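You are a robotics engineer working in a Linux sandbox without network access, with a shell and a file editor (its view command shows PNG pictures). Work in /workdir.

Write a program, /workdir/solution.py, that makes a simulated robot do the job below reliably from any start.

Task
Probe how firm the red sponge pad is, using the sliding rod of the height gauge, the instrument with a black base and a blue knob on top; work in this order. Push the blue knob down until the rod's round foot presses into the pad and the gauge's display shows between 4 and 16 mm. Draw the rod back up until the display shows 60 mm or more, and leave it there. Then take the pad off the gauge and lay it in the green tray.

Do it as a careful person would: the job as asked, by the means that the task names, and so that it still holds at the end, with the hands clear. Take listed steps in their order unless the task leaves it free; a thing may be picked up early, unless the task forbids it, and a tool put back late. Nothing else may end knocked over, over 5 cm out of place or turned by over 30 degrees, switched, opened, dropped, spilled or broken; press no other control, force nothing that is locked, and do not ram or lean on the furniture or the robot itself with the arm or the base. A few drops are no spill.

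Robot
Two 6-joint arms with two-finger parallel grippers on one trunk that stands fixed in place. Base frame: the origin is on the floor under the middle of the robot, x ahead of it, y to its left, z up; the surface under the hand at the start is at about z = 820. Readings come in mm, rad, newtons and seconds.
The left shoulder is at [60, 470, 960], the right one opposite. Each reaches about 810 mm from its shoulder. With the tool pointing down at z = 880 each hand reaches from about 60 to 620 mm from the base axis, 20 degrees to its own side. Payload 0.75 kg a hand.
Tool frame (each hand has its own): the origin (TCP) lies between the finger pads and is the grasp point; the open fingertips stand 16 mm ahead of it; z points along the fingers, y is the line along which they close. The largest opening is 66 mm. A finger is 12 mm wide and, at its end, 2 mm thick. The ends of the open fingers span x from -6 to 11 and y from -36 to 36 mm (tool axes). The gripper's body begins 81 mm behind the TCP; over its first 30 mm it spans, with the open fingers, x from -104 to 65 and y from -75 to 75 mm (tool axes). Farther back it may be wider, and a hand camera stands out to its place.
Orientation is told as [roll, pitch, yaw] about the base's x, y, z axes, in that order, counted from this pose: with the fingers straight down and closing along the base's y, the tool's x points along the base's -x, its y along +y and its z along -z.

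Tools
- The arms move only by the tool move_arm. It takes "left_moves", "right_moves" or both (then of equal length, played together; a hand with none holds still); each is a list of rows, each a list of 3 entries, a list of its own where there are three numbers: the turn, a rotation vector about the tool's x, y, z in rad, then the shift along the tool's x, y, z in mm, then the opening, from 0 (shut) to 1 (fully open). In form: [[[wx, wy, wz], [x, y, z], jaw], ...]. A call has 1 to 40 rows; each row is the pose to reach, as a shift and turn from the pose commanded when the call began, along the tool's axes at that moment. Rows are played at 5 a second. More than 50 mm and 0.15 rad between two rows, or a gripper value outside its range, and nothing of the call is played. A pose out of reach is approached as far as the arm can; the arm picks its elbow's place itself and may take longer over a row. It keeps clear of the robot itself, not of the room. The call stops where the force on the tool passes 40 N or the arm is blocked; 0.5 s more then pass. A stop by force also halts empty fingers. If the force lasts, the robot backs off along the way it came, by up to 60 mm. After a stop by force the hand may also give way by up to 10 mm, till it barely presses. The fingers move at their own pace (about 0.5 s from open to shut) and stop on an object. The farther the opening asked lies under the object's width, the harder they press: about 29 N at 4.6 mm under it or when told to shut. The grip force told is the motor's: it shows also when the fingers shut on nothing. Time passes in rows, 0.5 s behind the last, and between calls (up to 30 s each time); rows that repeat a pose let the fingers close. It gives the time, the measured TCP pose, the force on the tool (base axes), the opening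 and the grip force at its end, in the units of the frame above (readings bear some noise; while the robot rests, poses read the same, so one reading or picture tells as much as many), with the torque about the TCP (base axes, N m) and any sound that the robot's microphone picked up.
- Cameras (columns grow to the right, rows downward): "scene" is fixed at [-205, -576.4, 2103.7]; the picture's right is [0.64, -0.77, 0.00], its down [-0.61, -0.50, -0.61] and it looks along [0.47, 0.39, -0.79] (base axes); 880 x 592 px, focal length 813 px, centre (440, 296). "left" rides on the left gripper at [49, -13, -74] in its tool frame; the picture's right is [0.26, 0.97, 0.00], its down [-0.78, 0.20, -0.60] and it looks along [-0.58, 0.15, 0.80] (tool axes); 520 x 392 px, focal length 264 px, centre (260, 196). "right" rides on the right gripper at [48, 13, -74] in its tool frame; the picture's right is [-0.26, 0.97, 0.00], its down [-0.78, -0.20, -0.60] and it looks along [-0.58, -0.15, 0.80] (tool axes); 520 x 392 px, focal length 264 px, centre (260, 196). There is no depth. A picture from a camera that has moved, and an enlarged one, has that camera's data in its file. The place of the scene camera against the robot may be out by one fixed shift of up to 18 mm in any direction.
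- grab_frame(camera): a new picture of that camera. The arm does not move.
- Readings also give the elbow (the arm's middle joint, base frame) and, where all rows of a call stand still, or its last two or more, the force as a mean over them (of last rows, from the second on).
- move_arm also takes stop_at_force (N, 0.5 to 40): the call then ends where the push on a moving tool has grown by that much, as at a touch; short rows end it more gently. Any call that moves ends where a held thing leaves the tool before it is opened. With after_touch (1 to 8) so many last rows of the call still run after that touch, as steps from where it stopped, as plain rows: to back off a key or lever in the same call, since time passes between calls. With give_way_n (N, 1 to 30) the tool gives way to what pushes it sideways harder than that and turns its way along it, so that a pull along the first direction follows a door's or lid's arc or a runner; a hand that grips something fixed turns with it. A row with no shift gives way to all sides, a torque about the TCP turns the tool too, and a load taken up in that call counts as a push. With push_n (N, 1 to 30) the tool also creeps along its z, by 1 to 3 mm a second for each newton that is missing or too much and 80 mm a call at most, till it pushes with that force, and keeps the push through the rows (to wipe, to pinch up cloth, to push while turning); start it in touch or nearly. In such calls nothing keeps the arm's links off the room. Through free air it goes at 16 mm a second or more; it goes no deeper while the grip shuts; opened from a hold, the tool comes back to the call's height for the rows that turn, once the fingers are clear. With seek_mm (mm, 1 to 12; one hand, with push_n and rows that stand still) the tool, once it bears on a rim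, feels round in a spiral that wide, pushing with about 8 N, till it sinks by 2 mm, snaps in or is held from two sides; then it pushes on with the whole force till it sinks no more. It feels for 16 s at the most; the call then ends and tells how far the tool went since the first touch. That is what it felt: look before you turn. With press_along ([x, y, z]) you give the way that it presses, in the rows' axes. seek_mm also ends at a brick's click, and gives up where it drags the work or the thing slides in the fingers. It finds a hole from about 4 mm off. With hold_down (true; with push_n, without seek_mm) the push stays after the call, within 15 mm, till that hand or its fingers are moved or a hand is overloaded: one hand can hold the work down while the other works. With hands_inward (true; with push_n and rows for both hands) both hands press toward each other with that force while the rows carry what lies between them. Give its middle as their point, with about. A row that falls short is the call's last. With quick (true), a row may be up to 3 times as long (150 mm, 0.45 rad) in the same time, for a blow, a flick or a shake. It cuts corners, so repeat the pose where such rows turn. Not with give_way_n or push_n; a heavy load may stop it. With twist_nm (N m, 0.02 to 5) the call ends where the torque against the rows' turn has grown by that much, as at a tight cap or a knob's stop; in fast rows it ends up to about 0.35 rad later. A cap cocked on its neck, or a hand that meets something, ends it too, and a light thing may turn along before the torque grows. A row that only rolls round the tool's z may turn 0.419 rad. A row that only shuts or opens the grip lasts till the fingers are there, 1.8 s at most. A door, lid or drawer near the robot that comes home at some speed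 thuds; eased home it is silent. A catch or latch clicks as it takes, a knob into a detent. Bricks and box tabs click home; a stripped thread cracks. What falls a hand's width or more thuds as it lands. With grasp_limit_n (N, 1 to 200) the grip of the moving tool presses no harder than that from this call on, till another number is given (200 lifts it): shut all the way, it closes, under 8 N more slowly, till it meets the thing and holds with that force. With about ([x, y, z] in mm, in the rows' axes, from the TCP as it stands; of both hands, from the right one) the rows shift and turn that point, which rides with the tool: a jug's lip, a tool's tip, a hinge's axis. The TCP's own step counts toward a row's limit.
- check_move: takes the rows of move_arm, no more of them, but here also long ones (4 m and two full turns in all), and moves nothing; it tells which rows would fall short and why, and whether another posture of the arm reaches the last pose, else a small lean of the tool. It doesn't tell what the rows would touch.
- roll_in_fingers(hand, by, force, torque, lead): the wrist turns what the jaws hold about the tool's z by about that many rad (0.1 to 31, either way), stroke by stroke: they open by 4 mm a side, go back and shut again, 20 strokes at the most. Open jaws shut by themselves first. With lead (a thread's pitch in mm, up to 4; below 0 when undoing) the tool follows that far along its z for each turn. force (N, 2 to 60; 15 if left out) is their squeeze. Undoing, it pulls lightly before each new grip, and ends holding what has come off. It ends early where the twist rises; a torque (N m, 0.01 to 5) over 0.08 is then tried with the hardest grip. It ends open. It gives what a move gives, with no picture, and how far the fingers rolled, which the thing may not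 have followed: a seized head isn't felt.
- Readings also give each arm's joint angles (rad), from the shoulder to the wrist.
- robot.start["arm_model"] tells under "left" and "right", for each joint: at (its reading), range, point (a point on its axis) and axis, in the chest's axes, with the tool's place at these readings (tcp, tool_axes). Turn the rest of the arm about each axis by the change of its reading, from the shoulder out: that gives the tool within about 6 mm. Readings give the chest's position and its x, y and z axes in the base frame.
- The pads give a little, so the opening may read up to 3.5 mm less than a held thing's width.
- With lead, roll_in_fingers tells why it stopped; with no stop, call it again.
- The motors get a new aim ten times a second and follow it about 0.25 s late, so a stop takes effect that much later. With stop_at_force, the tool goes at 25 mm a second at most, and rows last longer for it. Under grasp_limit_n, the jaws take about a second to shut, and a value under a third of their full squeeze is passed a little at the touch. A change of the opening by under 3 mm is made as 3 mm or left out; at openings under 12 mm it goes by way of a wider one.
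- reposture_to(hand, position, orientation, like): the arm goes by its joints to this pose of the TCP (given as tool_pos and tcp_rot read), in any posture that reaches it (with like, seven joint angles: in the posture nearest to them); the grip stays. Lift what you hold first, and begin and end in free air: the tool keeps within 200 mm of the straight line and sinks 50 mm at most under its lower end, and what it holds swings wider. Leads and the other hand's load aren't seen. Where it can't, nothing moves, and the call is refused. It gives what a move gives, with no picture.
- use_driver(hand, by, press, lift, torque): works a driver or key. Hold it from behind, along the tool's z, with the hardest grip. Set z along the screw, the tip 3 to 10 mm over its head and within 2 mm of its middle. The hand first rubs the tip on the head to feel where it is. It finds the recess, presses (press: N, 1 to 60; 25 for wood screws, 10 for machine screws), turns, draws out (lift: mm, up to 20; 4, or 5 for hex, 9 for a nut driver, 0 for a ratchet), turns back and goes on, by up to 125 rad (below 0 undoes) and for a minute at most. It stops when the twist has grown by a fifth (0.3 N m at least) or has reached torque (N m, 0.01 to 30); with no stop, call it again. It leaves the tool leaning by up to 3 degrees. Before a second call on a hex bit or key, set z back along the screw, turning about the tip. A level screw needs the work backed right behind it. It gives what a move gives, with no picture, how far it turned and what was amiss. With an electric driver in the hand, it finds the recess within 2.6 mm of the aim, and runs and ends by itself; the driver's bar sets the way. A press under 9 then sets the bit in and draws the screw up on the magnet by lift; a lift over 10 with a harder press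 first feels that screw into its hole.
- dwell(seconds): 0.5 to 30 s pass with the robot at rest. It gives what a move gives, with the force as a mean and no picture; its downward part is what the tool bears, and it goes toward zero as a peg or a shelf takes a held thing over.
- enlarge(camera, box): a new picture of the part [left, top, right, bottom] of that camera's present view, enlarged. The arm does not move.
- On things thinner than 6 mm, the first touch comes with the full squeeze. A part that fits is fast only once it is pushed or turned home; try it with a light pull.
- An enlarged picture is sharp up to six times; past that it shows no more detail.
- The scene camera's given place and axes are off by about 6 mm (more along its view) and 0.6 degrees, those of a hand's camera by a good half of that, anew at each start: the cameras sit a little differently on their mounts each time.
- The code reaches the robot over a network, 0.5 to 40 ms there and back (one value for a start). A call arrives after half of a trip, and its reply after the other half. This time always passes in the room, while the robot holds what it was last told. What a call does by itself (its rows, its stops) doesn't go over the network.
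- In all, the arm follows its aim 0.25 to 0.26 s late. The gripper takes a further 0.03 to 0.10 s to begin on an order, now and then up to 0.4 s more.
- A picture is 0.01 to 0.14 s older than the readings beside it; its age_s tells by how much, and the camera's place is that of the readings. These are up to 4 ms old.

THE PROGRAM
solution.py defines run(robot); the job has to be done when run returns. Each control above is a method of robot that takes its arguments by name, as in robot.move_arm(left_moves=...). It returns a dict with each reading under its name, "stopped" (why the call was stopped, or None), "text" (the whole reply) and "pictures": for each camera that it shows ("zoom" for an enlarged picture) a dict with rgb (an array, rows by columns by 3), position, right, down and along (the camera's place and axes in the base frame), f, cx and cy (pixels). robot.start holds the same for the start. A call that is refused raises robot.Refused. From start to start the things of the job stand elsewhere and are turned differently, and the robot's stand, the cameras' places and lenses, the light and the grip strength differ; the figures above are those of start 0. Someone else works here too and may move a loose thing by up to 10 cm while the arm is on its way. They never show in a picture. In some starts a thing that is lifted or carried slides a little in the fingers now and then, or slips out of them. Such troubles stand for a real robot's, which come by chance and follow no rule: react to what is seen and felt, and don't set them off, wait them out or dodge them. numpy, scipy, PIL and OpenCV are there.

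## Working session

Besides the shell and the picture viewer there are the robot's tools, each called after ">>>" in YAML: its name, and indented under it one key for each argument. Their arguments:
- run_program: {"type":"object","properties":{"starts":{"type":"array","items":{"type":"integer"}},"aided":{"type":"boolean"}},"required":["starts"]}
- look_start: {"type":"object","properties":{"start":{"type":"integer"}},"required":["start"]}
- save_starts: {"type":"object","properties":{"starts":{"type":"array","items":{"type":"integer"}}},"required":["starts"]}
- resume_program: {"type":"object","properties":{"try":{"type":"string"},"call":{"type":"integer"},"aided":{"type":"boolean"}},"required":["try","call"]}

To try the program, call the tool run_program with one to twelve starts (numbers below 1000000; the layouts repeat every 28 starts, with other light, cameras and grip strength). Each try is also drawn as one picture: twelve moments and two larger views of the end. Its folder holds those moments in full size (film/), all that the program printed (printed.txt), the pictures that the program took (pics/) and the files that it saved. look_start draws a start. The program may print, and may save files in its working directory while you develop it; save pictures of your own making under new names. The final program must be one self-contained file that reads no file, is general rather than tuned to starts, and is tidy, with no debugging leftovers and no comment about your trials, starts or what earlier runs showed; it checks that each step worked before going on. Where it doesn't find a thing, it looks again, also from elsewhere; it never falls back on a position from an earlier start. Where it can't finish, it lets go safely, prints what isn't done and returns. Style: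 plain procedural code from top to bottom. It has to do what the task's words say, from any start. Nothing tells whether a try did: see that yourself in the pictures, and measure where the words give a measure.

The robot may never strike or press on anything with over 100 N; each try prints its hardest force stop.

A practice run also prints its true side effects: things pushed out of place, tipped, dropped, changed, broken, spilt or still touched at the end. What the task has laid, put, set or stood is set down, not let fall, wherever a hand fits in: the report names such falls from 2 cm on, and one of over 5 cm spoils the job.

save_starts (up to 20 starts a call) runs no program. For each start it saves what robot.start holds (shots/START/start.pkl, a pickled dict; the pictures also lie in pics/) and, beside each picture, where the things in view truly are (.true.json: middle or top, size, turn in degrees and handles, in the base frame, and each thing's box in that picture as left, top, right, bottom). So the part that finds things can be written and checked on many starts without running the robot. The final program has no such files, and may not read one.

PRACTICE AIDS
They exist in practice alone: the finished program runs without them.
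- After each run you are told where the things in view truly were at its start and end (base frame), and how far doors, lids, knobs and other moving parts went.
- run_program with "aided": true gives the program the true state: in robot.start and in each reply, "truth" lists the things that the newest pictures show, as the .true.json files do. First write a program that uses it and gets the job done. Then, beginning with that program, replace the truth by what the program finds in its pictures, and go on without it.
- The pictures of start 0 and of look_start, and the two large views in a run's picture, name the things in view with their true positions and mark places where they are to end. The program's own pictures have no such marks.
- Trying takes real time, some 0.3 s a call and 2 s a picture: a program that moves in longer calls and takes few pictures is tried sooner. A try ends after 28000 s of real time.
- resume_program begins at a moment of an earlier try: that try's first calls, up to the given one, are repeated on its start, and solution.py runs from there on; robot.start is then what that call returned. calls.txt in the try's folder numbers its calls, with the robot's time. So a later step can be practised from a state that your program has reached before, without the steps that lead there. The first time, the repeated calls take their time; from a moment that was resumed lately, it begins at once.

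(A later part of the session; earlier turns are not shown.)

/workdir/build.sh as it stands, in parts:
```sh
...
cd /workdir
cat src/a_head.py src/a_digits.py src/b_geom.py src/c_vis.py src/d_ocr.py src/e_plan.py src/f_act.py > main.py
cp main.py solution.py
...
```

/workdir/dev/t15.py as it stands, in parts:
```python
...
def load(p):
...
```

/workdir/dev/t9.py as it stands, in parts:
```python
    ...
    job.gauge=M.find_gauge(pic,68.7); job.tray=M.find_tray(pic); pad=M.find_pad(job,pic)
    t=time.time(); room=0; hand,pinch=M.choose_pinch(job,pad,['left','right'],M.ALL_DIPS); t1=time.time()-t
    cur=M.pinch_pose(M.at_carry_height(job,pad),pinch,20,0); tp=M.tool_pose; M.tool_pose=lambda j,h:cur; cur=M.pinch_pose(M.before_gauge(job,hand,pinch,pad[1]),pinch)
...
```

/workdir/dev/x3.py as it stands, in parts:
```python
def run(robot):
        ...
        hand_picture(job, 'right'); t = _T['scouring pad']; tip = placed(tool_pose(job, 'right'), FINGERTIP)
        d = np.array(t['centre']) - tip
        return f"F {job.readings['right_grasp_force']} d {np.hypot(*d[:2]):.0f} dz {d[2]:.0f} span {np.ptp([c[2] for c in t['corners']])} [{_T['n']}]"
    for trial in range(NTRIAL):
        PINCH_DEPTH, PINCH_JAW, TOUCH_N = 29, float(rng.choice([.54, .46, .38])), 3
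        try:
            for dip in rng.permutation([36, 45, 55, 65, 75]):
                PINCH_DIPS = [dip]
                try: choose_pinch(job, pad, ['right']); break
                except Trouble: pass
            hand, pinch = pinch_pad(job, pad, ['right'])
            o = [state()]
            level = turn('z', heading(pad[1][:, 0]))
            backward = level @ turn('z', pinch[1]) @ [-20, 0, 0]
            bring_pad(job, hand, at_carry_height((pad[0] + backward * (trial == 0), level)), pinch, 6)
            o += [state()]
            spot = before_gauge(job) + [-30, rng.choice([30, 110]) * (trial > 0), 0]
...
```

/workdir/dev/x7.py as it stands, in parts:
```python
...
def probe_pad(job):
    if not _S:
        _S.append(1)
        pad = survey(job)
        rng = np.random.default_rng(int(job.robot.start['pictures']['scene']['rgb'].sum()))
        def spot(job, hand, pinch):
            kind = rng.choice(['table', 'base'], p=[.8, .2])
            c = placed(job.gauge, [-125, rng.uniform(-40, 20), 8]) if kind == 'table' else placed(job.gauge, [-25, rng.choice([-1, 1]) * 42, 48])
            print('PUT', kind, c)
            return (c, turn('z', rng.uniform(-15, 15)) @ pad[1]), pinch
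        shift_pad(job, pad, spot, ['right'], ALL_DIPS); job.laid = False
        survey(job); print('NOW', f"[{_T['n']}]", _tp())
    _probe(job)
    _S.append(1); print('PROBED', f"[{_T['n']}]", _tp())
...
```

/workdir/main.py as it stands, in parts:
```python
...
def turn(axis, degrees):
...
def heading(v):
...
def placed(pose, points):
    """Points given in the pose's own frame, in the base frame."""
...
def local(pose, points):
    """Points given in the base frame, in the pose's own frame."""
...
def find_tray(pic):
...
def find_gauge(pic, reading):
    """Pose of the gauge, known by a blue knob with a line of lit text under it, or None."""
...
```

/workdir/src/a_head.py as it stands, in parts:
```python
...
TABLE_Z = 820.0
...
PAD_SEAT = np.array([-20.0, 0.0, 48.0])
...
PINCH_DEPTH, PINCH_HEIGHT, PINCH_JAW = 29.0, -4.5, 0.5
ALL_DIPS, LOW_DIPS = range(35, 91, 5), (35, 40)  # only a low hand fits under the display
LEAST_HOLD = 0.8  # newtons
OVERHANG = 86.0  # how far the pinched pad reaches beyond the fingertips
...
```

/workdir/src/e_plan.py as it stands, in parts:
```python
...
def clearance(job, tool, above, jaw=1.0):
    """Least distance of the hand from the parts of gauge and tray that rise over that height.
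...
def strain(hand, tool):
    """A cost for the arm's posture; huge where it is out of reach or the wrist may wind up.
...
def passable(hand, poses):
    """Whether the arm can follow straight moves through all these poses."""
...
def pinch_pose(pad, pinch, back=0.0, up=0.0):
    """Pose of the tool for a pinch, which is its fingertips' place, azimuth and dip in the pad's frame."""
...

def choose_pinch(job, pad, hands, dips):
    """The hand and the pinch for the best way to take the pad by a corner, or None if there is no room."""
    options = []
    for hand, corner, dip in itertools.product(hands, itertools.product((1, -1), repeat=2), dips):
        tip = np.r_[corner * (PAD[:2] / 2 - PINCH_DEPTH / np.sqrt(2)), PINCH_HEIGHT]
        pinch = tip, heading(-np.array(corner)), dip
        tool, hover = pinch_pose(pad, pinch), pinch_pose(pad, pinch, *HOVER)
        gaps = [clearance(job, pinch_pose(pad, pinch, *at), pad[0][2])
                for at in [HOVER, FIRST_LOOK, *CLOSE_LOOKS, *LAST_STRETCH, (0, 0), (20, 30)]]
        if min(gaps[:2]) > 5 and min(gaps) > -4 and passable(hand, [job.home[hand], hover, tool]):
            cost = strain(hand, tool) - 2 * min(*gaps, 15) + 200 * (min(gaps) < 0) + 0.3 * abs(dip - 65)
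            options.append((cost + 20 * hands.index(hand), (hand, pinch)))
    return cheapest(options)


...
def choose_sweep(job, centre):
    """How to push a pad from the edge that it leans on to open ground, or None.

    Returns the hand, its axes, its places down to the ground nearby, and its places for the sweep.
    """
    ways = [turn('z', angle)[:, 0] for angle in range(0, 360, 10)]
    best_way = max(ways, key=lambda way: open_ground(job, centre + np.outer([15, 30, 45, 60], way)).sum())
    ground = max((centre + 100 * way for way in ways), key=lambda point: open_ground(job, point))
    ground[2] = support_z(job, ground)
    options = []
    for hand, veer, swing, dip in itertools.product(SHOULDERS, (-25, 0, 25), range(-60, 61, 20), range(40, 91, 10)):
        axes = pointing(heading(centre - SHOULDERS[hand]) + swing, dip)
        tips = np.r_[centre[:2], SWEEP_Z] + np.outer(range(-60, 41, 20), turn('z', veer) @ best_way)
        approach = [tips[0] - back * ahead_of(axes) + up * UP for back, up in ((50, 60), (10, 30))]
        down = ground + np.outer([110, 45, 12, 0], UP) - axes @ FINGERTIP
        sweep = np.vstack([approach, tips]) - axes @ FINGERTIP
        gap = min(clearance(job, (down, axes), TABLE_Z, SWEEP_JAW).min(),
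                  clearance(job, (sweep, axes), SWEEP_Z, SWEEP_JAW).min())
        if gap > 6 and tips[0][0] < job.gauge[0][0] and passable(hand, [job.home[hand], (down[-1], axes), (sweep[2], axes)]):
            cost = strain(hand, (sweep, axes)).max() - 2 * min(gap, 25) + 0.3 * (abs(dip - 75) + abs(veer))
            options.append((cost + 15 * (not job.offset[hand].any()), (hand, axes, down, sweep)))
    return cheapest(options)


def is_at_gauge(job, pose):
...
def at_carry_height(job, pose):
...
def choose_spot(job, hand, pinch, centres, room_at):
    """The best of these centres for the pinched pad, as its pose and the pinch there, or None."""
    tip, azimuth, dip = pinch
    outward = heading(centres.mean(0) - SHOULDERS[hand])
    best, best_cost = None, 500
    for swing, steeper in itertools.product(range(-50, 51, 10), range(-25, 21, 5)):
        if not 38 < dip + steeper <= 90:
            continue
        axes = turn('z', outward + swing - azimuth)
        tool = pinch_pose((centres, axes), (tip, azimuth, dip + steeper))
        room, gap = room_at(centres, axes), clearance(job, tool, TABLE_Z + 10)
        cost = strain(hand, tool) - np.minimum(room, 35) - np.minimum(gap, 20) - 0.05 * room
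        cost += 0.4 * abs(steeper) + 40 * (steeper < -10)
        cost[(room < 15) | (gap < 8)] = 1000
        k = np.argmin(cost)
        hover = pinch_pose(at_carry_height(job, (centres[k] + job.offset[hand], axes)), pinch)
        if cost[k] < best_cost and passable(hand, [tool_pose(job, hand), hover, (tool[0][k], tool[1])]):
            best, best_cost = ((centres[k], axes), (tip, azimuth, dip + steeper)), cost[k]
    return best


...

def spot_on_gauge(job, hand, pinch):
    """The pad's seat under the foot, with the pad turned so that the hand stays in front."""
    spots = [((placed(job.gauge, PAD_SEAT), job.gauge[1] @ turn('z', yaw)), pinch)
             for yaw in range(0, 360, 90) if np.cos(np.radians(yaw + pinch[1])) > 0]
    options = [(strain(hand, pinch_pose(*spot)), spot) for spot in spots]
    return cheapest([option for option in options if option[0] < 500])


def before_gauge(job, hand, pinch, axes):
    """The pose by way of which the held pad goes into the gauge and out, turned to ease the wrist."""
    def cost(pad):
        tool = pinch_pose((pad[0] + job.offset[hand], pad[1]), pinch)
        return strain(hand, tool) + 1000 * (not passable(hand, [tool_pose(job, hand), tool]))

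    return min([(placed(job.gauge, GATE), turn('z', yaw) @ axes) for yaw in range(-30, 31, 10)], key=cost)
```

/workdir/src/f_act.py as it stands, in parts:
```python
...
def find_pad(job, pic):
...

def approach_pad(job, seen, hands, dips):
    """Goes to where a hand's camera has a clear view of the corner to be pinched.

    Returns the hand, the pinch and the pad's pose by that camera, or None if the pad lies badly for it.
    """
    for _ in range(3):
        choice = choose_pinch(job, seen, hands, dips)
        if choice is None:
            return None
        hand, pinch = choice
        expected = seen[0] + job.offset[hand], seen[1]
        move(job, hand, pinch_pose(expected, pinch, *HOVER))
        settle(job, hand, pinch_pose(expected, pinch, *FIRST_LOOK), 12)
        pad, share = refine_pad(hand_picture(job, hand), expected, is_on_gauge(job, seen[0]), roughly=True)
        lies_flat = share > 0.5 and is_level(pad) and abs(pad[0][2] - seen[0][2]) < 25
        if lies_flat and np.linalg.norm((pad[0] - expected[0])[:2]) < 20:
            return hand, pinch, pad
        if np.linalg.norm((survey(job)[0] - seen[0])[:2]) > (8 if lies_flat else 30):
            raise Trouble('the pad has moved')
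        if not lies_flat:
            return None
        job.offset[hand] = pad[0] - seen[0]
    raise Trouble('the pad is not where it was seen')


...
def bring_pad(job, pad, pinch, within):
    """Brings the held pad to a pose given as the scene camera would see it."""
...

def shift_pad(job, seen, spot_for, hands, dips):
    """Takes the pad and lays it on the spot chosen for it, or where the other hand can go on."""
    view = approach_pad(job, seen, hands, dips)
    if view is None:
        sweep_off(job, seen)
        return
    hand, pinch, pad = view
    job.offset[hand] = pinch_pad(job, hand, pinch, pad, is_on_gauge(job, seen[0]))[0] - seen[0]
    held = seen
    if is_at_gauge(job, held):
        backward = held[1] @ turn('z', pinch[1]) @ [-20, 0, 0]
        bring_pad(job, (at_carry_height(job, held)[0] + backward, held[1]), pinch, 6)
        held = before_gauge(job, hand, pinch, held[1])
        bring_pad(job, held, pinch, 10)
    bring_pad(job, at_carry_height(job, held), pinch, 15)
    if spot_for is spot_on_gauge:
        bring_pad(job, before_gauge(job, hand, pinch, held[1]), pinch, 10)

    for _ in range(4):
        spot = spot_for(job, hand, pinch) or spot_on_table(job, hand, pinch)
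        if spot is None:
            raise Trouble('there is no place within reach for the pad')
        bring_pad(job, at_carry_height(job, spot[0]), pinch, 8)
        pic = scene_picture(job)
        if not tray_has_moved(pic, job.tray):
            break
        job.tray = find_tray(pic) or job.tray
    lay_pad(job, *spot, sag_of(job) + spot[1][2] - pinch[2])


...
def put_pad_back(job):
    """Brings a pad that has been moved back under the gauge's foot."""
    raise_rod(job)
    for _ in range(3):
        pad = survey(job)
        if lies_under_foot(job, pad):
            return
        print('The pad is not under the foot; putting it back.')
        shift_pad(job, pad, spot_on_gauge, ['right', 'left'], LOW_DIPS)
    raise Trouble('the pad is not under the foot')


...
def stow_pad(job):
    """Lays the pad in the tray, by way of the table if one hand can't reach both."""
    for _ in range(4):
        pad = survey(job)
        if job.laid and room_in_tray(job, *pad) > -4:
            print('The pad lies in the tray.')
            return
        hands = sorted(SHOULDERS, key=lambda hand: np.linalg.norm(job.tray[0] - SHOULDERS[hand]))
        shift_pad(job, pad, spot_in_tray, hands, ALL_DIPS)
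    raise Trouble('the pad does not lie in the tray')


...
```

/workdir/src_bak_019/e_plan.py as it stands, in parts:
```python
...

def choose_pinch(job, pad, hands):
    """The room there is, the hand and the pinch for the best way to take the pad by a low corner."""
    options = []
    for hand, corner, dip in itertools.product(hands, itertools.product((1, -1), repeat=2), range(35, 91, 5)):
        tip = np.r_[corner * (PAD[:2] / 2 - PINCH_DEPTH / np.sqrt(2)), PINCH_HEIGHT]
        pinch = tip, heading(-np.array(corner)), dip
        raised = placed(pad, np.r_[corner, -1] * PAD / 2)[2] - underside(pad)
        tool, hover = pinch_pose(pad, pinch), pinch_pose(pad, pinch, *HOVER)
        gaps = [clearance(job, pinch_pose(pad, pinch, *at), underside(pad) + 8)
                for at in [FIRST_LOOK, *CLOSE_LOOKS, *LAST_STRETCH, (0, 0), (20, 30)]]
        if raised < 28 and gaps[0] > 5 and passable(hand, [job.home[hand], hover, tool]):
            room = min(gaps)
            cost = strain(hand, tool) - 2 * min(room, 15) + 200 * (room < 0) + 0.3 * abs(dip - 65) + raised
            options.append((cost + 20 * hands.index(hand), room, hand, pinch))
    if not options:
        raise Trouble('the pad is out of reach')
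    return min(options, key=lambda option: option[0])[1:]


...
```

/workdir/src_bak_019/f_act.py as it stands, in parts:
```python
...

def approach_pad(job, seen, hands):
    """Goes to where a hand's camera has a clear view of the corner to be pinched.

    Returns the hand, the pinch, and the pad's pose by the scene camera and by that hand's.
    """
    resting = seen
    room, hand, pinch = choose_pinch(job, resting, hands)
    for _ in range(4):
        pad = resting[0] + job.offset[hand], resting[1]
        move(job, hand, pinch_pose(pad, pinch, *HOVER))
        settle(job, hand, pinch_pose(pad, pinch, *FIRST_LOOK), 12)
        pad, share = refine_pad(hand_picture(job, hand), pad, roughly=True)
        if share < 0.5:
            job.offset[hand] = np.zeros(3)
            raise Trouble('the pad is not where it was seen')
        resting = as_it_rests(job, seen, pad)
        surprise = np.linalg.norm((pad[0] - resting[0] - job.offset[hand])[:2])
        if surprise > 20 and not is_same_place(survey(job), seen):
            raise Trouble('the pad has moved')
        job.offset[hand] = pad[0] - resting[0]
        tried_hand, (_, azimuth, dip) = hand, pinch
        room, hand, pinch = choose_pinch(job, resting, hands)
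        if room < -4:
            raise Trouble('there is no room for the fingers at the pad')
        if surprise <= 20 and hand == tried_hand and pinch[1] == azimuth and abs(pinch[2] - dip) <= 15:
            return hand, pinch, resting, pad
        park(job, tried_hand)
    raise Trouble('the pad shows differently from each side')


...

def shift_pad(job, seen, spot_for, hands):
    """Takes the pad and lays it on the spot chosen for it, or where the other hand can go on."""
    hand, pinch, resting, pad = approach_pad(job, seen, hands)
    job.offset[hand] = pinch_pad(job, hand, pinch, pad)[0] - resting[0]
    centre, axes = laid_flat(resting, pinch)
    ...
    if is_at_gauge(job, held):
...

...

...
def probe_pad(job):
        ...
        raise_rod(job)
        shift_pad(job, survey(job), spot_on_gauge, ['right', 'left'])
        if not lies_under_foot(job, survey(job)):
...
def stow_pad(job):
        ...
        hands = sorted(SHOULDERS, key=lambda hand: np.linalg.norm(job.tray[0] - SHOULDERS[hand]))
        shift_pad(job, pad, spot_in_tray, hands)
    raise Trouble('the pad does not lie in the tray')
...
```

```bash
cd /workdir; cp -r src src_bak_023; cat > /tmp/e.py <<'E'
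import sys
sys.path.insert(0,'dev'); from edit import *
sub('src/a_head.py', "ALL_DIPS, LOW_DIPS = range(35, 91, 5), (35, 40)  # only a low hand fits under the display\n", "")
sub('src/e_plan.py', "def choose_pinch(job, pad, hands, dips):", "def choose_pinch(job, pad, hands):")
sub('src/e_plan.py', "repeat=2), dips):", "repeat=2), range(35, 91, 5)):")
sub('src/e_plan.py', "clearance(job, tool, TABLE_Z + 10)", "clearance(job, tool, centres[0, 2])")
cut('src/e_plan.py', "def spot_on_gauge", "def before_gauge", '''def spot_on_gauge(job, hand, pinch):
    """The pad's seat under the foot, or a little short of it to keep the hand from the display."""
    centres = placed(job.gauge, PAD_SEAT - np.outer([0, 6, 12], [1, 0, 0]))
    return choose_spot(job, hand, pinch, centres, lambda at, _: np.full(len(at), 35.0))


''')
sub('src/f_act.py', "def approach_pad(job, seen, hands, dips):", "def approach_pad(job, seen, hands):")
sub('src/f_act.py', "choose_pinch(job, seen, hands, dips)", "choose_pinch(job, seen, hands)")
sub('src/f_act.py', "def shift_pad(job, seen, spot_for, hands, dips):", "def shift_pad(job, seen, spot_for, hands):")
sub('src/f_act.py', "approach_pad(job, seen, hands, dips)", "approach_pad(job, seen, hands)")
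sub('src/f_act.py', "['right', 'left'], LOW_DIPS)", "['right', 'left'])")
sub('src/f_act.py', "spot_in_tray, hands, ALL_DIPS)", "spot_in_tray, hands)")
sub('dev/x7.py', "['right'], ALL_DIPS)", "['right'])")
sub('dev/t9.py', ",M.ALL_DIPS", "", 5)
E
python3 /tmp/e.py; grep -n "DIPS" src/*.py dev/*.py; ./build.sh
cat > dev/t17.py <<'E'
import sys,pickle,numpy as np,time
sys.path.insert(0,'/workdir')
import main as M
from types import SimpleNamespace as NS
np.set_printoptions(suppress=True,precision=0)
rng=np.random.default_rng(0)
tp=M.tool_pose
for s in range(0,28):
    st=pickle.load(open(f'shots/{s}/start.pkl','rb')); pic={**st['pictures']['scene'],'rise':.1}
    job=NS(readings=dict(st),offset={h:np.zeros(3) for h in M.SHOULDERS}); job.home={h:tp(job,h) for h in M.SHOULDERS}
    job.gauge=M.find_gauge(pic,68.7); job.tray=M.find_tray(pic); pad0=M.find_pad(job,pic)
    for kind in ('table','base'):
        c = M.placed(job.gauge, [-125, rng.uniform(-40, 20), 8]) if kind == 'table' else M.placed(job.gauge, [-25, rng.choice([-1, 1]) * 42, 48])
        pad=c, M.turn('z', rng.uniform(-30,30))@pad0[1]
        ch=M.choose_pinch(job,pad,['right','left'])
        if ch is None: print(s,kind,'no pinch'); continue
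        hand,pinch=ch
        cur=M.pinch_pose(M.at_carry_height(job,pad),pinch,20,0); M.tool_pose=lambda j,h:cur
        cur=M.pinch_pose(M.at_carry_height(job,M.before_gauge(job,hand,pinch,pad[1])),pinch)
        spot=M.spot_on_gauge(job,hand,pinch)
        o=f"{s} {kind} {hand} dip {pinch[2]}"
        if spot:
            t=M.pinch_pose(*spot); hv=M.pinch_pose(M.at_carry_height(job,spot[0]),spot[1])
            o+=f" -> dip {spot[1][2]} at {M.local(job.gauge,spot[0][0])} az {M.heading(t[1][:,2]):.0f} gap {M.clearance(job,t,868):.0f} {M.clearance(job,hv,868):.0f} strain {M.strain(hand,t):.0f}"
        M.tool_pose=tp
        print(o)
E
python3 dev/t17.py
```

```text
dev/x3.py:2:    global PINCH_DEPTH, PINCH_JAW, PINCH_DIPS, TOUCH_N
dev/x3.py:19:                PINCH_DIPS = [dip]
dev/x6.py:17:    view = approach_pad(job, pad, ['right', 'left'], ALL_DIPS)
0 table right dip 70 -> dip 55 at [-32.  -0.  48.] az 5 gap 17 17 strain 2
0 base right dip 55 -> dip 55 at [-32.  -0.  48.] az 5 gap 17 17 strain 2
1 table right dip 65 -> dip 55 at [-32.  -0.  48.] az 1 gap 19 19 strain 5
1 base right dip 50 -> dip 50 at [-26.  -0.  48.] az 11 gap 22 22 strain 2
2 table right dip 65 -> dip 55 at [-32.   0.  48.] az 1 gap 19 19 strain 4
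2 base right dip 50 -> dip 50 at [-32.   0.  48.] az 51 gap 22 16 strain 2
3 table right dip 65 -> dip 55 at [-32.  -0.  48.] az -3 gap 20 20 strain 4
3 base right dip 50 -> dip 50 at [-26.  -0.  48.] az 7 gap 23 23 strain 2
4 table right dip 65 -> dip 55 at [-32.  -0.  48.] az -1 gap 20 20 strain 4
4 base right dip 50 -> dip 50 at [-26.  -0.  48.] az 9 gap 23 23 strain 2
5 table right dip 70 -> dip 50 at [-26.   0.  48.] az 9 gap 23 23 strain 2
5 base right dip 50 -> dip 50 at [-26.   0.  48.] az 9 gap 23 23 strain 2
6 table right dip 65 -> dip 55 at [-32.  -0.  48.] az -4 gap 20 20 strain 5
6 base right dip 35 -> dip 40 at [-32.  -0.  48.] az 46 gap 29 29 strain 3
7 table right dip 65 -> dip 55 at [-32.  -0.  48.] az 4 gap 20 20 strain 3
7 base right dip 50 -> dip 50 at [-20.   0.  48.] az 4 gap 21 21 strain 3
8 table right dip 65 -> dip 55 at [-32.  -0.  48.] az -4 gap 20 20 strain 4
8 base right dip 35 -> dip 40 at [-32.  -0.  48.] az 46 gap 29 29 strain 3
9 table right dip 65 -> dip 55 at [-32.   0.  48.] az -1 gap 20 20 strain 5
9 base right dip 35 -> dip 40 at [-32.   0.  48.] az 49 gap 28 28 strain 3
10 table right dip 70 -> dip 50 at [-26.   0.  48.] az 10 gap 22 22 strain 2
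10 base right dip 50 -> dip 50 at [-20.   0.  48.] az 10 gap 20 20 strain 3
11 table right dip 65 -> dip 55 at [-32.  -0.  48.] az -2 gap 20 20 strain 4
11 base right dip 50 -> dip 50 at [-26.   0.  48.] az 8 gap 23 23 strain 2
12 table right dip 65 -> dip 55 at [-32.  -0.  48.] az -3 gap 20 20 strain 4
12 base right dip 50 -> dip 50 at [-32.  -0.  48.] az 47 gap 24 17 strain 2
13 table right dip 65 -> dip 55 at [-32.  -0.  48.] az -0 gap 20 20 strain 5
13 base right dip 55 -> dip 50 at [-26.  -0.  48.] az 10 gap 23 23 strain 2
14 table right dip 65 -> dip 55 at [-32.  -0.  48.] az 0 gap 19 19 strain 5
14 base right dip 50 -> dip 50 at [-26.   0.  48.] az 10 gap 22 22 strain 2
15 table right dip 70 -> dip 50 at [-26.  -0.  48.] az 10 gap 22 22 strain 2
15 base right dip 55 -> dip 50 at [-26.  -0.  48.] az 10 gap 22 22 strain 2
16 table right dip 65 -> dip 55 at [-32.   0.  48.] az 1 gap 19 19 strain 5
16 base right dip 50 -> dip 50 at [-26.   0.  48.] az 11 gap 21 21 strain 2
17 table right dip 65 -> dip 55 at [-32.  -0.  48.] az 2 gap 19 19 strain 2
17 base right dip 55 -> dip 55 at [-32.  -0.  48.] az 2 gap 19 19 strain 2
18 table right dip 65 -> dip 55 at [-32.   0.  48.] az -3 gap 20 20 strain 4
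18 base right dip 50 -> dip 50 at [-26.   0.  48.] az 7 gap 24 24 strain 2
19 table right dip 65 -> dip 55 at [-32.   0.  48.] az 1 gap 19 19 strain 4
19 base right dip 50 -> dip 50 at [-26.   0.  48.] az 11 gap 22 22 strain 2
20 table right dip 65 -> dip 55 at [-32.  -0.  48.] az 0 gap 19 19 strain 5
20 base right dip 50 -> dip 50 at [-20.  -0.  48.] az 10 gap 20 20 strain 3
21 table right dip 65 -> dip 55 at [-32.   0.  48.] az -3 gap 20 20 strain 4
21 base right dip 50 -> dip 50 at [-26.  -0.  48.] az 7 gap 23 23 strain 2
22 table right dip 65 -> dip 55 at [-32.   0.  48.] az 0 gap 19 19 strain 5
22 base right dip 50 -> dip 50 at [-26.  -0.  48.] az 10 gap 22 22 strain 2
23 table right dip 65 -> dip 55 at [-32.  -0.  48.] az 3 gap 18 18 strain 5
23 base right dip 50 -> dip 50 at [-26.  -0.  48.] az 13 gap 20 20 strain 2
24 table right dip 65 -> dip 55 at [-32.   0.  48.] az -1 gap 20 20 strain 5
24 base right dip 50 -> dip 50 at [-20.  -0.  48.] az 9 gap 20 20 strain 3
25 table right dip 65 -> dip 55 at [-32.  -0.  48.] az 5 gap 18 18 strain 2
25 base right dip 50 -> dip 50 at [-20.   0.  48.] az 5 gap 21 21 strain 3
26 table right dip 65 -> dip 55 at [-32.   0.  48.] az 1 gap 19 19 strain 5
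26 base right dip 50 -> dip 50 at [-32.   0.  48.] az 51 gap 23 16 strain 2
27 table right dip 65 -> dip 55 at [-32.  -0.  48.] az -3 gap 20 20 strain 4
27 base right dip 50 -> dip 50 at [-32.  -0.  48.] az 47 gap 24 17 strain 2
```

```bash
cd /workdir; cat > /tmp/e.py <<'E'
import sys
sys.path.insert(0,'dev'); from edit import *
sub('src/f_act.py', """    if spot_for is spot_on_gauge:
        bring_pad(job, before_gauge(job, hand, pinch, held[1]), pinch, 10)
""", "")
sub('src/f_act.py', """        bring_pad(job, at_carry_height(job, spot[0]), pinch, 8)
""", """        if is_at_gauge(job, spot[0]):
            pinch = spot[1]
            bring_pad(job, before_gauge(job, hand, pinch, spot[0][1]), pinch, 10)
        bring_pad(job, at_carry_height(job, spot[0]), pinch, 8)
""")
sub('dev/x6.py', ", ALL_DIPS)", ")")
sub('src/e_plan.py', """        if gap > 6 and tips[0][0] < job.gauge[0][0] and passable(hand, [job.home[hand], (down[-1], axes), (sweep[2], axes)]):
""", """        route = [job.home[hand], (down[-1], axes), (sweep[2], axes)]
        if gap > 6 and tips[0][0] < job.gauge[0][0] and passable(hand, route):
""")
E
python3 /tmp/e.py; cat dev/x7.py src/z_debug.py > /tmp/x.py; ./build.sh /tmp/x.py
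```

```text
(no output)
```

>>> run_program:
  starts: [2,7,24,25,3,10,16,18]
  aided: true

```text
start 2: the program ran to its end; ended at 152 s after 125 calls; force stops 0; side effects: none; picture: runs/024_start2/film.png
truly, at the start (base frame, mm): gauge plunger middle [533.0, -210.0, 1026.0], slid to 1.3 (shut 0.0, open 70.0); scouring pad middle [513.0, -210.0, 868.0]; green tray top [329.0, 198.0, 823.0], turned -88.0 degrees; green tray middle [329.0, 198.0, 840.0], turned -88.0 degrees
truly, at the end (base frame, mm): gauge plunger middle [533.0, -210.0, 1026.0], slid to 1.5 (shut 0.0, open 70.0); scouring pad middle [494.0, -172.0, 894.0]; green tray top [329.0, 198.0, 823.0], turned -88.0 degrees; green tray middle [329.0, 198.0, 840.0], turned -88.0 degrees; steel flange middle [637.0, 325.0, 891.0], turned -90.0 degrees
truly, parts that move: gauge plunger slides from 0 (shut) to 70 (open) mm: 1.3 at the start, 1.3 to 1.5 on the way, 1.5 at the end; round table index button slides from 0 (shut) to 4 (open) mm: -0 at the start, -0 to -0 on the way, -0 at the end; upper bench drawer slides from 0 (shut) to 360 (open) mm: 0 at the start, 0 to 0 on the way, 0 at the end; round table power switch turns from 0 (shut) to 90 (open) degrees: 0 at the start, 0 to 0 on the way, 0 at the end; scale tare button slides from 0 (shut) to 4 (open) mm: -0 at the start, -0 to -0 on the way, -0 at the end
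PUT table [ 411.4 -220.2  828. ]
NOW [39] TRUE [416.0, -234.0, 828.0] [829.0, 829.0, 829.0, 827.0]
The rod is up: the display shows 68.5 mm.
The pad is not under the foot; putting it back.
Trying to press the rod into the pad: the pad is not in the fingers.
The rod is up: the display shows 68.5 mm.
The pad is not under the foot; putting it back.
Trying to press the rod into the pad: the fingers can not get at the pad.
The rod is up: the display shows 68.5 mm.
The pad is not under the foot; putting it back.
Trying to press the rod into the pad: the fingers can not get at the pad.
The rod is up: the display shows 68.5 mm.
The pad is not under the foot; putting it back.
Trying to press the rod into the pad: the fingers can not get at the pad.
The rod is up: the display shows 68.5 mm.
The pad is not under the foot; putting it back.
Trying to press the rod into the pad: the fingers can not get at the pad.
The rod is up: the display shows 68.5 mm.
The pad is not under the foot; putting it back.
Trying to press the rod into the pad: the fingers can not get at the pad.
Not done: press the rod into the pad; draw the rod back up; lay the pad in the tray; see that the rod is still up; take the hands clear.

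start 7: the program ran to its end; ended at 166 s after 155 calls; force stops 0; side effects: none; picture: runs/024_start7/film.png
truly, at the start (base frame, mm): gauge plunger middle [533.0, -260.0, 1026.0], slid to 1.3 (shut 0.0, open 70.0); scouring pad middle [513.0, -260.0, 868.0]; green tray top [368.0, 33.0, 823.0], turned -14.0 degrees; height gauge middle [560.0, -260.0, 960.0], turned -90.0 degrees
truly, at the end (base frame, mm): gauge plunger middle [534.0, -259.0, 1025.0], slid to 2.2 (shut 0.0, open 70.0); scouring pad middle [330.0, 35.0, 832.0]; green tray top [367.0, 32.0, 823.0], turned -14.0 degrees; height gauge middle [561.0, -259.0, 960.0], turned -91.0 degrees
truly, parts that move: gauge plunger slides from 0 (shut) to 70 (open) mm: 1.3 at the start, 1 to 56.7 on the way, 2.2 at the end; round table index button slides from 0 (shut) to 4 (open) mm: -0 at the start, -0 to -0 on the way, -0 at the end; round table power switch turns from 0 (shut) to 90 (open) degrees: 0 at the start, 0 to 0 on the way, 0 at the end
PUT base [ 503.7 -227.4  868. ]
NOW [38] TRUE [506.0, -214.0, 868.0] [869.0, 869.0, 869.0, 867.0]
The rod is up: the display shows 68.3 mm.
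The pad is not under the foot; putting it back.
Rod pressed down: the display shows 13.3 mm.
PROBED [96] TRUE [493.0, -251.0, 868.0] [866.0, 869.0, 863.0, 862.0]
The rod is up: the display shows 68.0 mm.
TRAY FAKED 346
The pad lies in the tray.
The rod is up: the display shows 67.8 mm.
Done.

start 24: the program ran to its end; ended at 204 s after 193 calls; force stops 0; side effects: none; picture: runs/024_start24/film.png
truly, at the start (base frame, mm): gauge plunger middle [533.0, -210.0, 1026.0], slid to 1.3 (shut 0.0, open 70.0); scouring pad middle [513.0, -210.0, 868.0]; green tray top [385.0, 225.0, 823.0], turned -77.0 degrees; green tray middle [385.0, 225.0, 840.0], turned -77.0 degrees
truly, at the end (base frame, mm): gauge plunger middle [533.0, -209.0, 1023.0], slid to 4.2 (shut 0.0, open 70.0); scouring pad middle [392.0, 204.0, 832.0]; green tray top [381.0, 226.0, 823.0], turned -77.0 degrees; green tray middle [381.0, 226.0, 840.0], turned -77.0 degrees; steel flange middle [637.0, 325.0, 891.0], turned -90.0 degrees
truly, parts that move: gauge plunger slides from 0 (shut) to 70 (open) mm: 1.3 at the start, 1.3 to 56.7 on the way, 4.2 at the end; upper bench drawer slides from 0 (shut) to 360 (open) mm: 0 at the start, 0 to 0 on the way, 0 at the end; round table index button slides from 0 (shut) to 4 (open) mm: -0 at the start, -0 to -0 on the way, -0 at the end; round table power switch turns from 0 (shut) to 90 (open) degrees: 0 at the start, 0 to 0 on the way, 0 at the end; scale tare button slides from 0 (shut) to 4 (open) mm: -0 at the start, -0 to -0 on the way, -0 at the end; scale power button slides from 0 (shut) to 4 (open) mm: -0 at the start, -0 to -0 on the way, -0 at the end; small round table turns from 0 (shut) to 360 (open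) degrees: -0 at the start, -0 to -0 on the way, -0 at the end
PUT table [ 396.4 -222.4  828. ]
NOW [39] TRUE [409.0, -197.0, 828.0] [829.0, 829.0, 829.0, 827.0]
The rod is up: the display shows 68.5 mm.
The pad is not under the foot; putting it back.
Rod pressed down: the display shows 13.3 mm.
PROBED [100] TRUE [505.0, -211.0, 868.0] [868.0, 862.0, 862.0, 868.0]
The rod is up: the display shows 66.0 mm.
TRAY FAKED 209
The pad lies in the tray.
The rod is up: the display shows 65.8 mm.
Done.

start 25: the program ran to its end; ended at 156 s after 150 calls; force stops 0; side effects: none; picture: runs/024_start25/film.png
truly, at the start (base frame, mm): gauge plunger middle [533.0, -260.0, 1026.0], slid to 1.3 (shut 0.0, open 70.0); scouring pad middle [513.0, -260.0, 868.0]; green tray top [390.0, 129.0, 823.0], turned 63.0 degrees; height gauge middle [560.0, -260.0, 960.0], turned -90.0 degrees
truly, at the end (base frame, mm): gauge plunger middle [533.0, -260.0, 1024.0], slid to 3.7 (shut 0.0, open 70.0); scouring pad middle [379.0, 111.0, 832.0]; green tray top [388.0, 125.0, 823.0], turned 63.0 degrees; height gauge middle [560.0, -260.0, 960.0], turned -90.0 degrees
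truly, parts that move: gauge plunger slides from 0 (shut) to 70 (open) mm: 1.3 at the start, 1.3 to 57.9 on the way, 3.7 at the end; round table index button slides from 0 (shut) to 4 (open) mm: -0 at the start, -0 to -0 on the way, -0 at the end; upper bench drawer slides from 0 (shut) to 360 (open) mm: 0 at the start, 0 to 0 on the way, 0 at the end; round table power switch turns from 0 (shut) to 90 (open) degrees: 0 at the start, 0 to 0 on the way, 0 at the end; small round table turns from 0 (shut) to 360 (open) degrees: -0 at the start, -0 to -0 on the way, -0 at the end
PUT table [ 417.8 -298.4  828. ]
NOW [36] TRUE [401.0, -293.0, 828.0] [829.0, 829.0, 829.0, 827.0]
The rod is up: the display shows 68.5 mm.
The pad is not under the foot; putting it back.
Rod pressed down: the display shows 12.1 mm.
PROBED [93] TRUE [497.0, -262.0, 868.0] [867.0, 862.0, 863.0, 868.0]
The rod is up: the display shows 66.4 mm.
TRAY FAKED 208
The pad lies in the tray.
The rod is up: the display shows 66.3 mm.
Done.

start 3: the program ran to its end; ended at 193 s after 181 calls; force stops 0; side effects: none; picture: runs/024_start3/film.png
truly, at the start (base frame, mm): gauge plunger middle [583.0, -210.0, 1026.0], slid to 1.3 (shut 0.0, open 70.0); scouring pad middle [563.0, -210.0, 868.0]; green tray top [424.0, 207.0, 823.0], turned 45.0 degrees; green tray middle [424.0, 207.0, 840.0], turned 45.0 degrees
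truly, at the end (base frame, mm): gauge plunger middle [584.0, -210.0, 1026.0], slid to 1.7 (shut 0.0, open 70.0); scouring pad middle [412.0, 199.0, 832.0]; green tray top [421.0, 209.0, 823.0], turned 45.0 degrees; green tray middle [421.0, 209.0, 840.0], turned 45.0 degrees
truly, parts that move: gauge plunger slides from 0 (shut) to 70 (open) mm: 1.3 at the start, 1.3 to 56.9 on the way, 1.7 at the end; round table index button slides from 0 (shut) to 4 (open) mm: -0 at the start, -0 to -0 on the way, -0 at the end; upper bench drawer slides from 0 (shut) to 360 (open) mm: 0 at the start, 0 to 0 on the way, 0 at the end; round table power switch turns from 0 (shut) to 90 (open) degrees: 0 at the start, 0 to 0 on the way, 0 at the end; scale power button slides from 0 (shut) to 4 (open) mm: -0 at the start, -0 to -0 on the way, -0 at the end; small round table turns from 0 (shut) to 360 (open) degrees: -0 at the start, -0 to -0 on the way, -0 at the end
PUT table [ 466.9 -233.3  828. ]
NOW [39] TRUE [441.0, -224.0, 828.0] [827.0, 829.0, 829.0, 829.0]
The rod is up: the display shows 68.5 mm.
The pad is not under the foot; putting it back.
Rod pressed down: the display shows 13.1 mm.
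PROBED [96] TRUE [549.0, -208.0, 868.0] [868.0, 862.0, 863.0, 867.0]
The rod is up: the display shows 68.5 mm.
TRAY FAKED 14
The pad lies in the tray.
The rod is up: the display shows 68.3 mm.
Done.

start 10: the program ran to its end; ended at 166 s after 153 calls; force stops 0; side effects: none; picture: runs/024_start10/film.png
truly, at the start (base frame, mm): gauge plunger middle [533.0, -210.0, 1026.0], slid to 1.3 (shut 0.0, open 70.0); scouring pad middle [513.0, -210.0, 868.0]; green tray top [430.0, 202.0, 823.0], turned -108.0 degrees; green tray middle [430.0, 202.0, 840.0], turned -108.0 degrees
truly, at the end (base frame, mm): gauge plunger middle [533.0, -209.0, 1024.0], slid to 3.6 (shut 0.0, open 70.0); scouring pad middle [409.0, 170.0, 832.0]; green tray top [430.0, 202.0, 823.0], turned -108.0 degrees; green tray middle [430.0, 202.0, 840.0], turned -108.0 degrees; steel flange middle [637.0, 325.0, 891.0], turned -90.0 degrees
truly, parts that move: gauge plunger slides from 0 (shut) to 70 (open) mm: 1.3 at the start, 1.3 to 56.9 on the way, 3.6 at the end; round table index button slides from 0 (shut) to 4 (open) mm: -0 at the start, -0 to -0 on the way, -0 at the end; upper bench drawer slides from 0 (shut) to 360 (open) mm: 0 at the start, 0 to 0 on the way, 0 at the end; round table power switch turns from 0 (shut) to 90 (open) degrees: 0 at the start, 0 to 0 on the way, 0 at the end; small round table turns from 0 (shut) to 360 (open) degrees: -0 at the start, -0 to -0 on the way, -0 at the end
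PUT table [ 401.1 -255.2  828. ]
Trying to press the rod into the pad: the pad is not in the fingers.
The rod is up: the display shows 68.5 mm.
The pad is not under the foot; putting it back.
Rod pressed down: the display shows 13.1 mm.
PROBED [96] TRUE [507.0, -203.0, 868.0] [868.0, 862.0, 863.0, 867.0]
The rod is up: the display shows 66.6 mm.
TRAY FAKED 78
The pad lies in the tray.
The rod is up: the display shows 66.4 mm.
Done.

start 16: the program ran to its end; ended at 165 s after 160 calls; force stops 0; side effects: none; picture: runs/024_start16/film.png
truly, at the start (base frame, mm): gauge plunger middle [533.0, -210.0, 1026.0], slid to 1.3 (shut 0.0, open 70.0); scouring pad middle [513.0, -210.0, 868.0]; green tray top [352.0, 183.0, 823.0], turned -72.0 degrees; green tray middle [352.0, 183.0, 840.0], turned -72.0 degrees
truly, at the end (base frame, mm): gauge plunger middle [535.0, -206.0, 1023.0], slid to 4.2 (shut 0.0, open 70.0); scouring pad middle [372.0, 145.0, 832.0]; green tray top [352.0, 183.0, 823.0], turned -72.0 degrees; green tray middle [352.0, 183.0, 840.0], turned -72.0 degrees; steel flange middle [637.0, 325.0, 891.0], turned -90.0 degrees
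truly, parts that move: gauge plunger slides from 0 (shut) to 70 (open) mm: 1.3 at the start, 0.3 to 57.6 on the way, 4.2 at the end; round table index button slides from 0 (shut) to 4 (open) mm: -0 at the start, -0 to -0 on the way, -0 at the end; upper bench drawer slides from 0 (shut) to 360 (open) mm: 0 at the start, 0 to 0 on the way, 0 at the end; scale tare button slides from 0 (shut) to 4 (open) mm: -0 at the start, -0 to -0 on the way, -0 at the end; round table power switch turns from 0 (shut) to 90 (open) degrees: 0 at the start, 0 to 0 on the way, 0 at the end
PUT base [ 505.  -158.8  868. ]
NOW [43] TRUE [498.0, -167.0, 868.0] [867.0, 869.0, 869.0, 869.0]
The rod is up: the display shows 69.7 mm.
The pad is not under the foot; putting it back.
Rod pressed down: the display shows 12.4 mm.
PROBED [103] TRUE [497.0, -211.0, 868.0] [865.0, 863.0, 863.0, 868.0]
The rod is up: the display shows 65.9 mm.
TRAY FAKED 344
The pad lies in the tray.
The rod is up: the display shows 65.8 mm.
Done.

start 18: the program ran to its end; ended at 167 s after 159 calls; force stops 0; side effects: none; picture: runs/024_start18/film.png
truly, at the start (base frame, mm): gauge plunger middle [583.0, -210.0, 1026.0], slid to 1.3 (shut 0.0, open 70.0); scouring pad middle [563.0, -210.0, 868.0]; green tray top [476.0, 65.0, 823.0], turned -93.0 degrees
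truly, at the end (base frame, mm): gauge plunger middle [587.0, -205.0, 1022.0], slid to 5.5 (shut 0.0, open 70.0); scouring pad middle [470.0, 38.0, 832.0]; green tray top [475.0, 64.0, 823.0], turned -94.0 degrees
truly, parts that move: gauge plunger slides from 0 (shut) to 70 (open) mm: 1.3 at the start, -0 to 56.7 on the way, 5.5 at the end; round table index button slides from 0 (shut) to 4 (open) mm: -0 at the start, -0 to -0 on the way, -0 at the end; round table power switch turns from 0 (shut) to 90 (open) degrees: 0 at the start, 0 to 0 on the way, 0 at the end; scale power button slides from 0 (shut) to 4 (open) mm: -0 at the start, -0 to -0 on the way, -0 at the end
PUT base [ 542.9 -178.1  868. ]
NOW [41] TRUE [559.0, -159.0, 868.0] [867.0, 869.0, 869.0, 869.0]
The rod is up: the display shows 70.0 mm.
The pad is not under the foot; putting it back.
Rod pressed down: the display shows 13.3 mm.
PROBED [103] TRUE [558.0, -204.0, 868.0] [866.0, 870.0, 862.0, 869.0]
The rod is up: the display shows 64.7 mm.
TRAY FAKED 227
The pad lies in the tray.
The rod is up: the display shows 64.5 mm.
Done.
```

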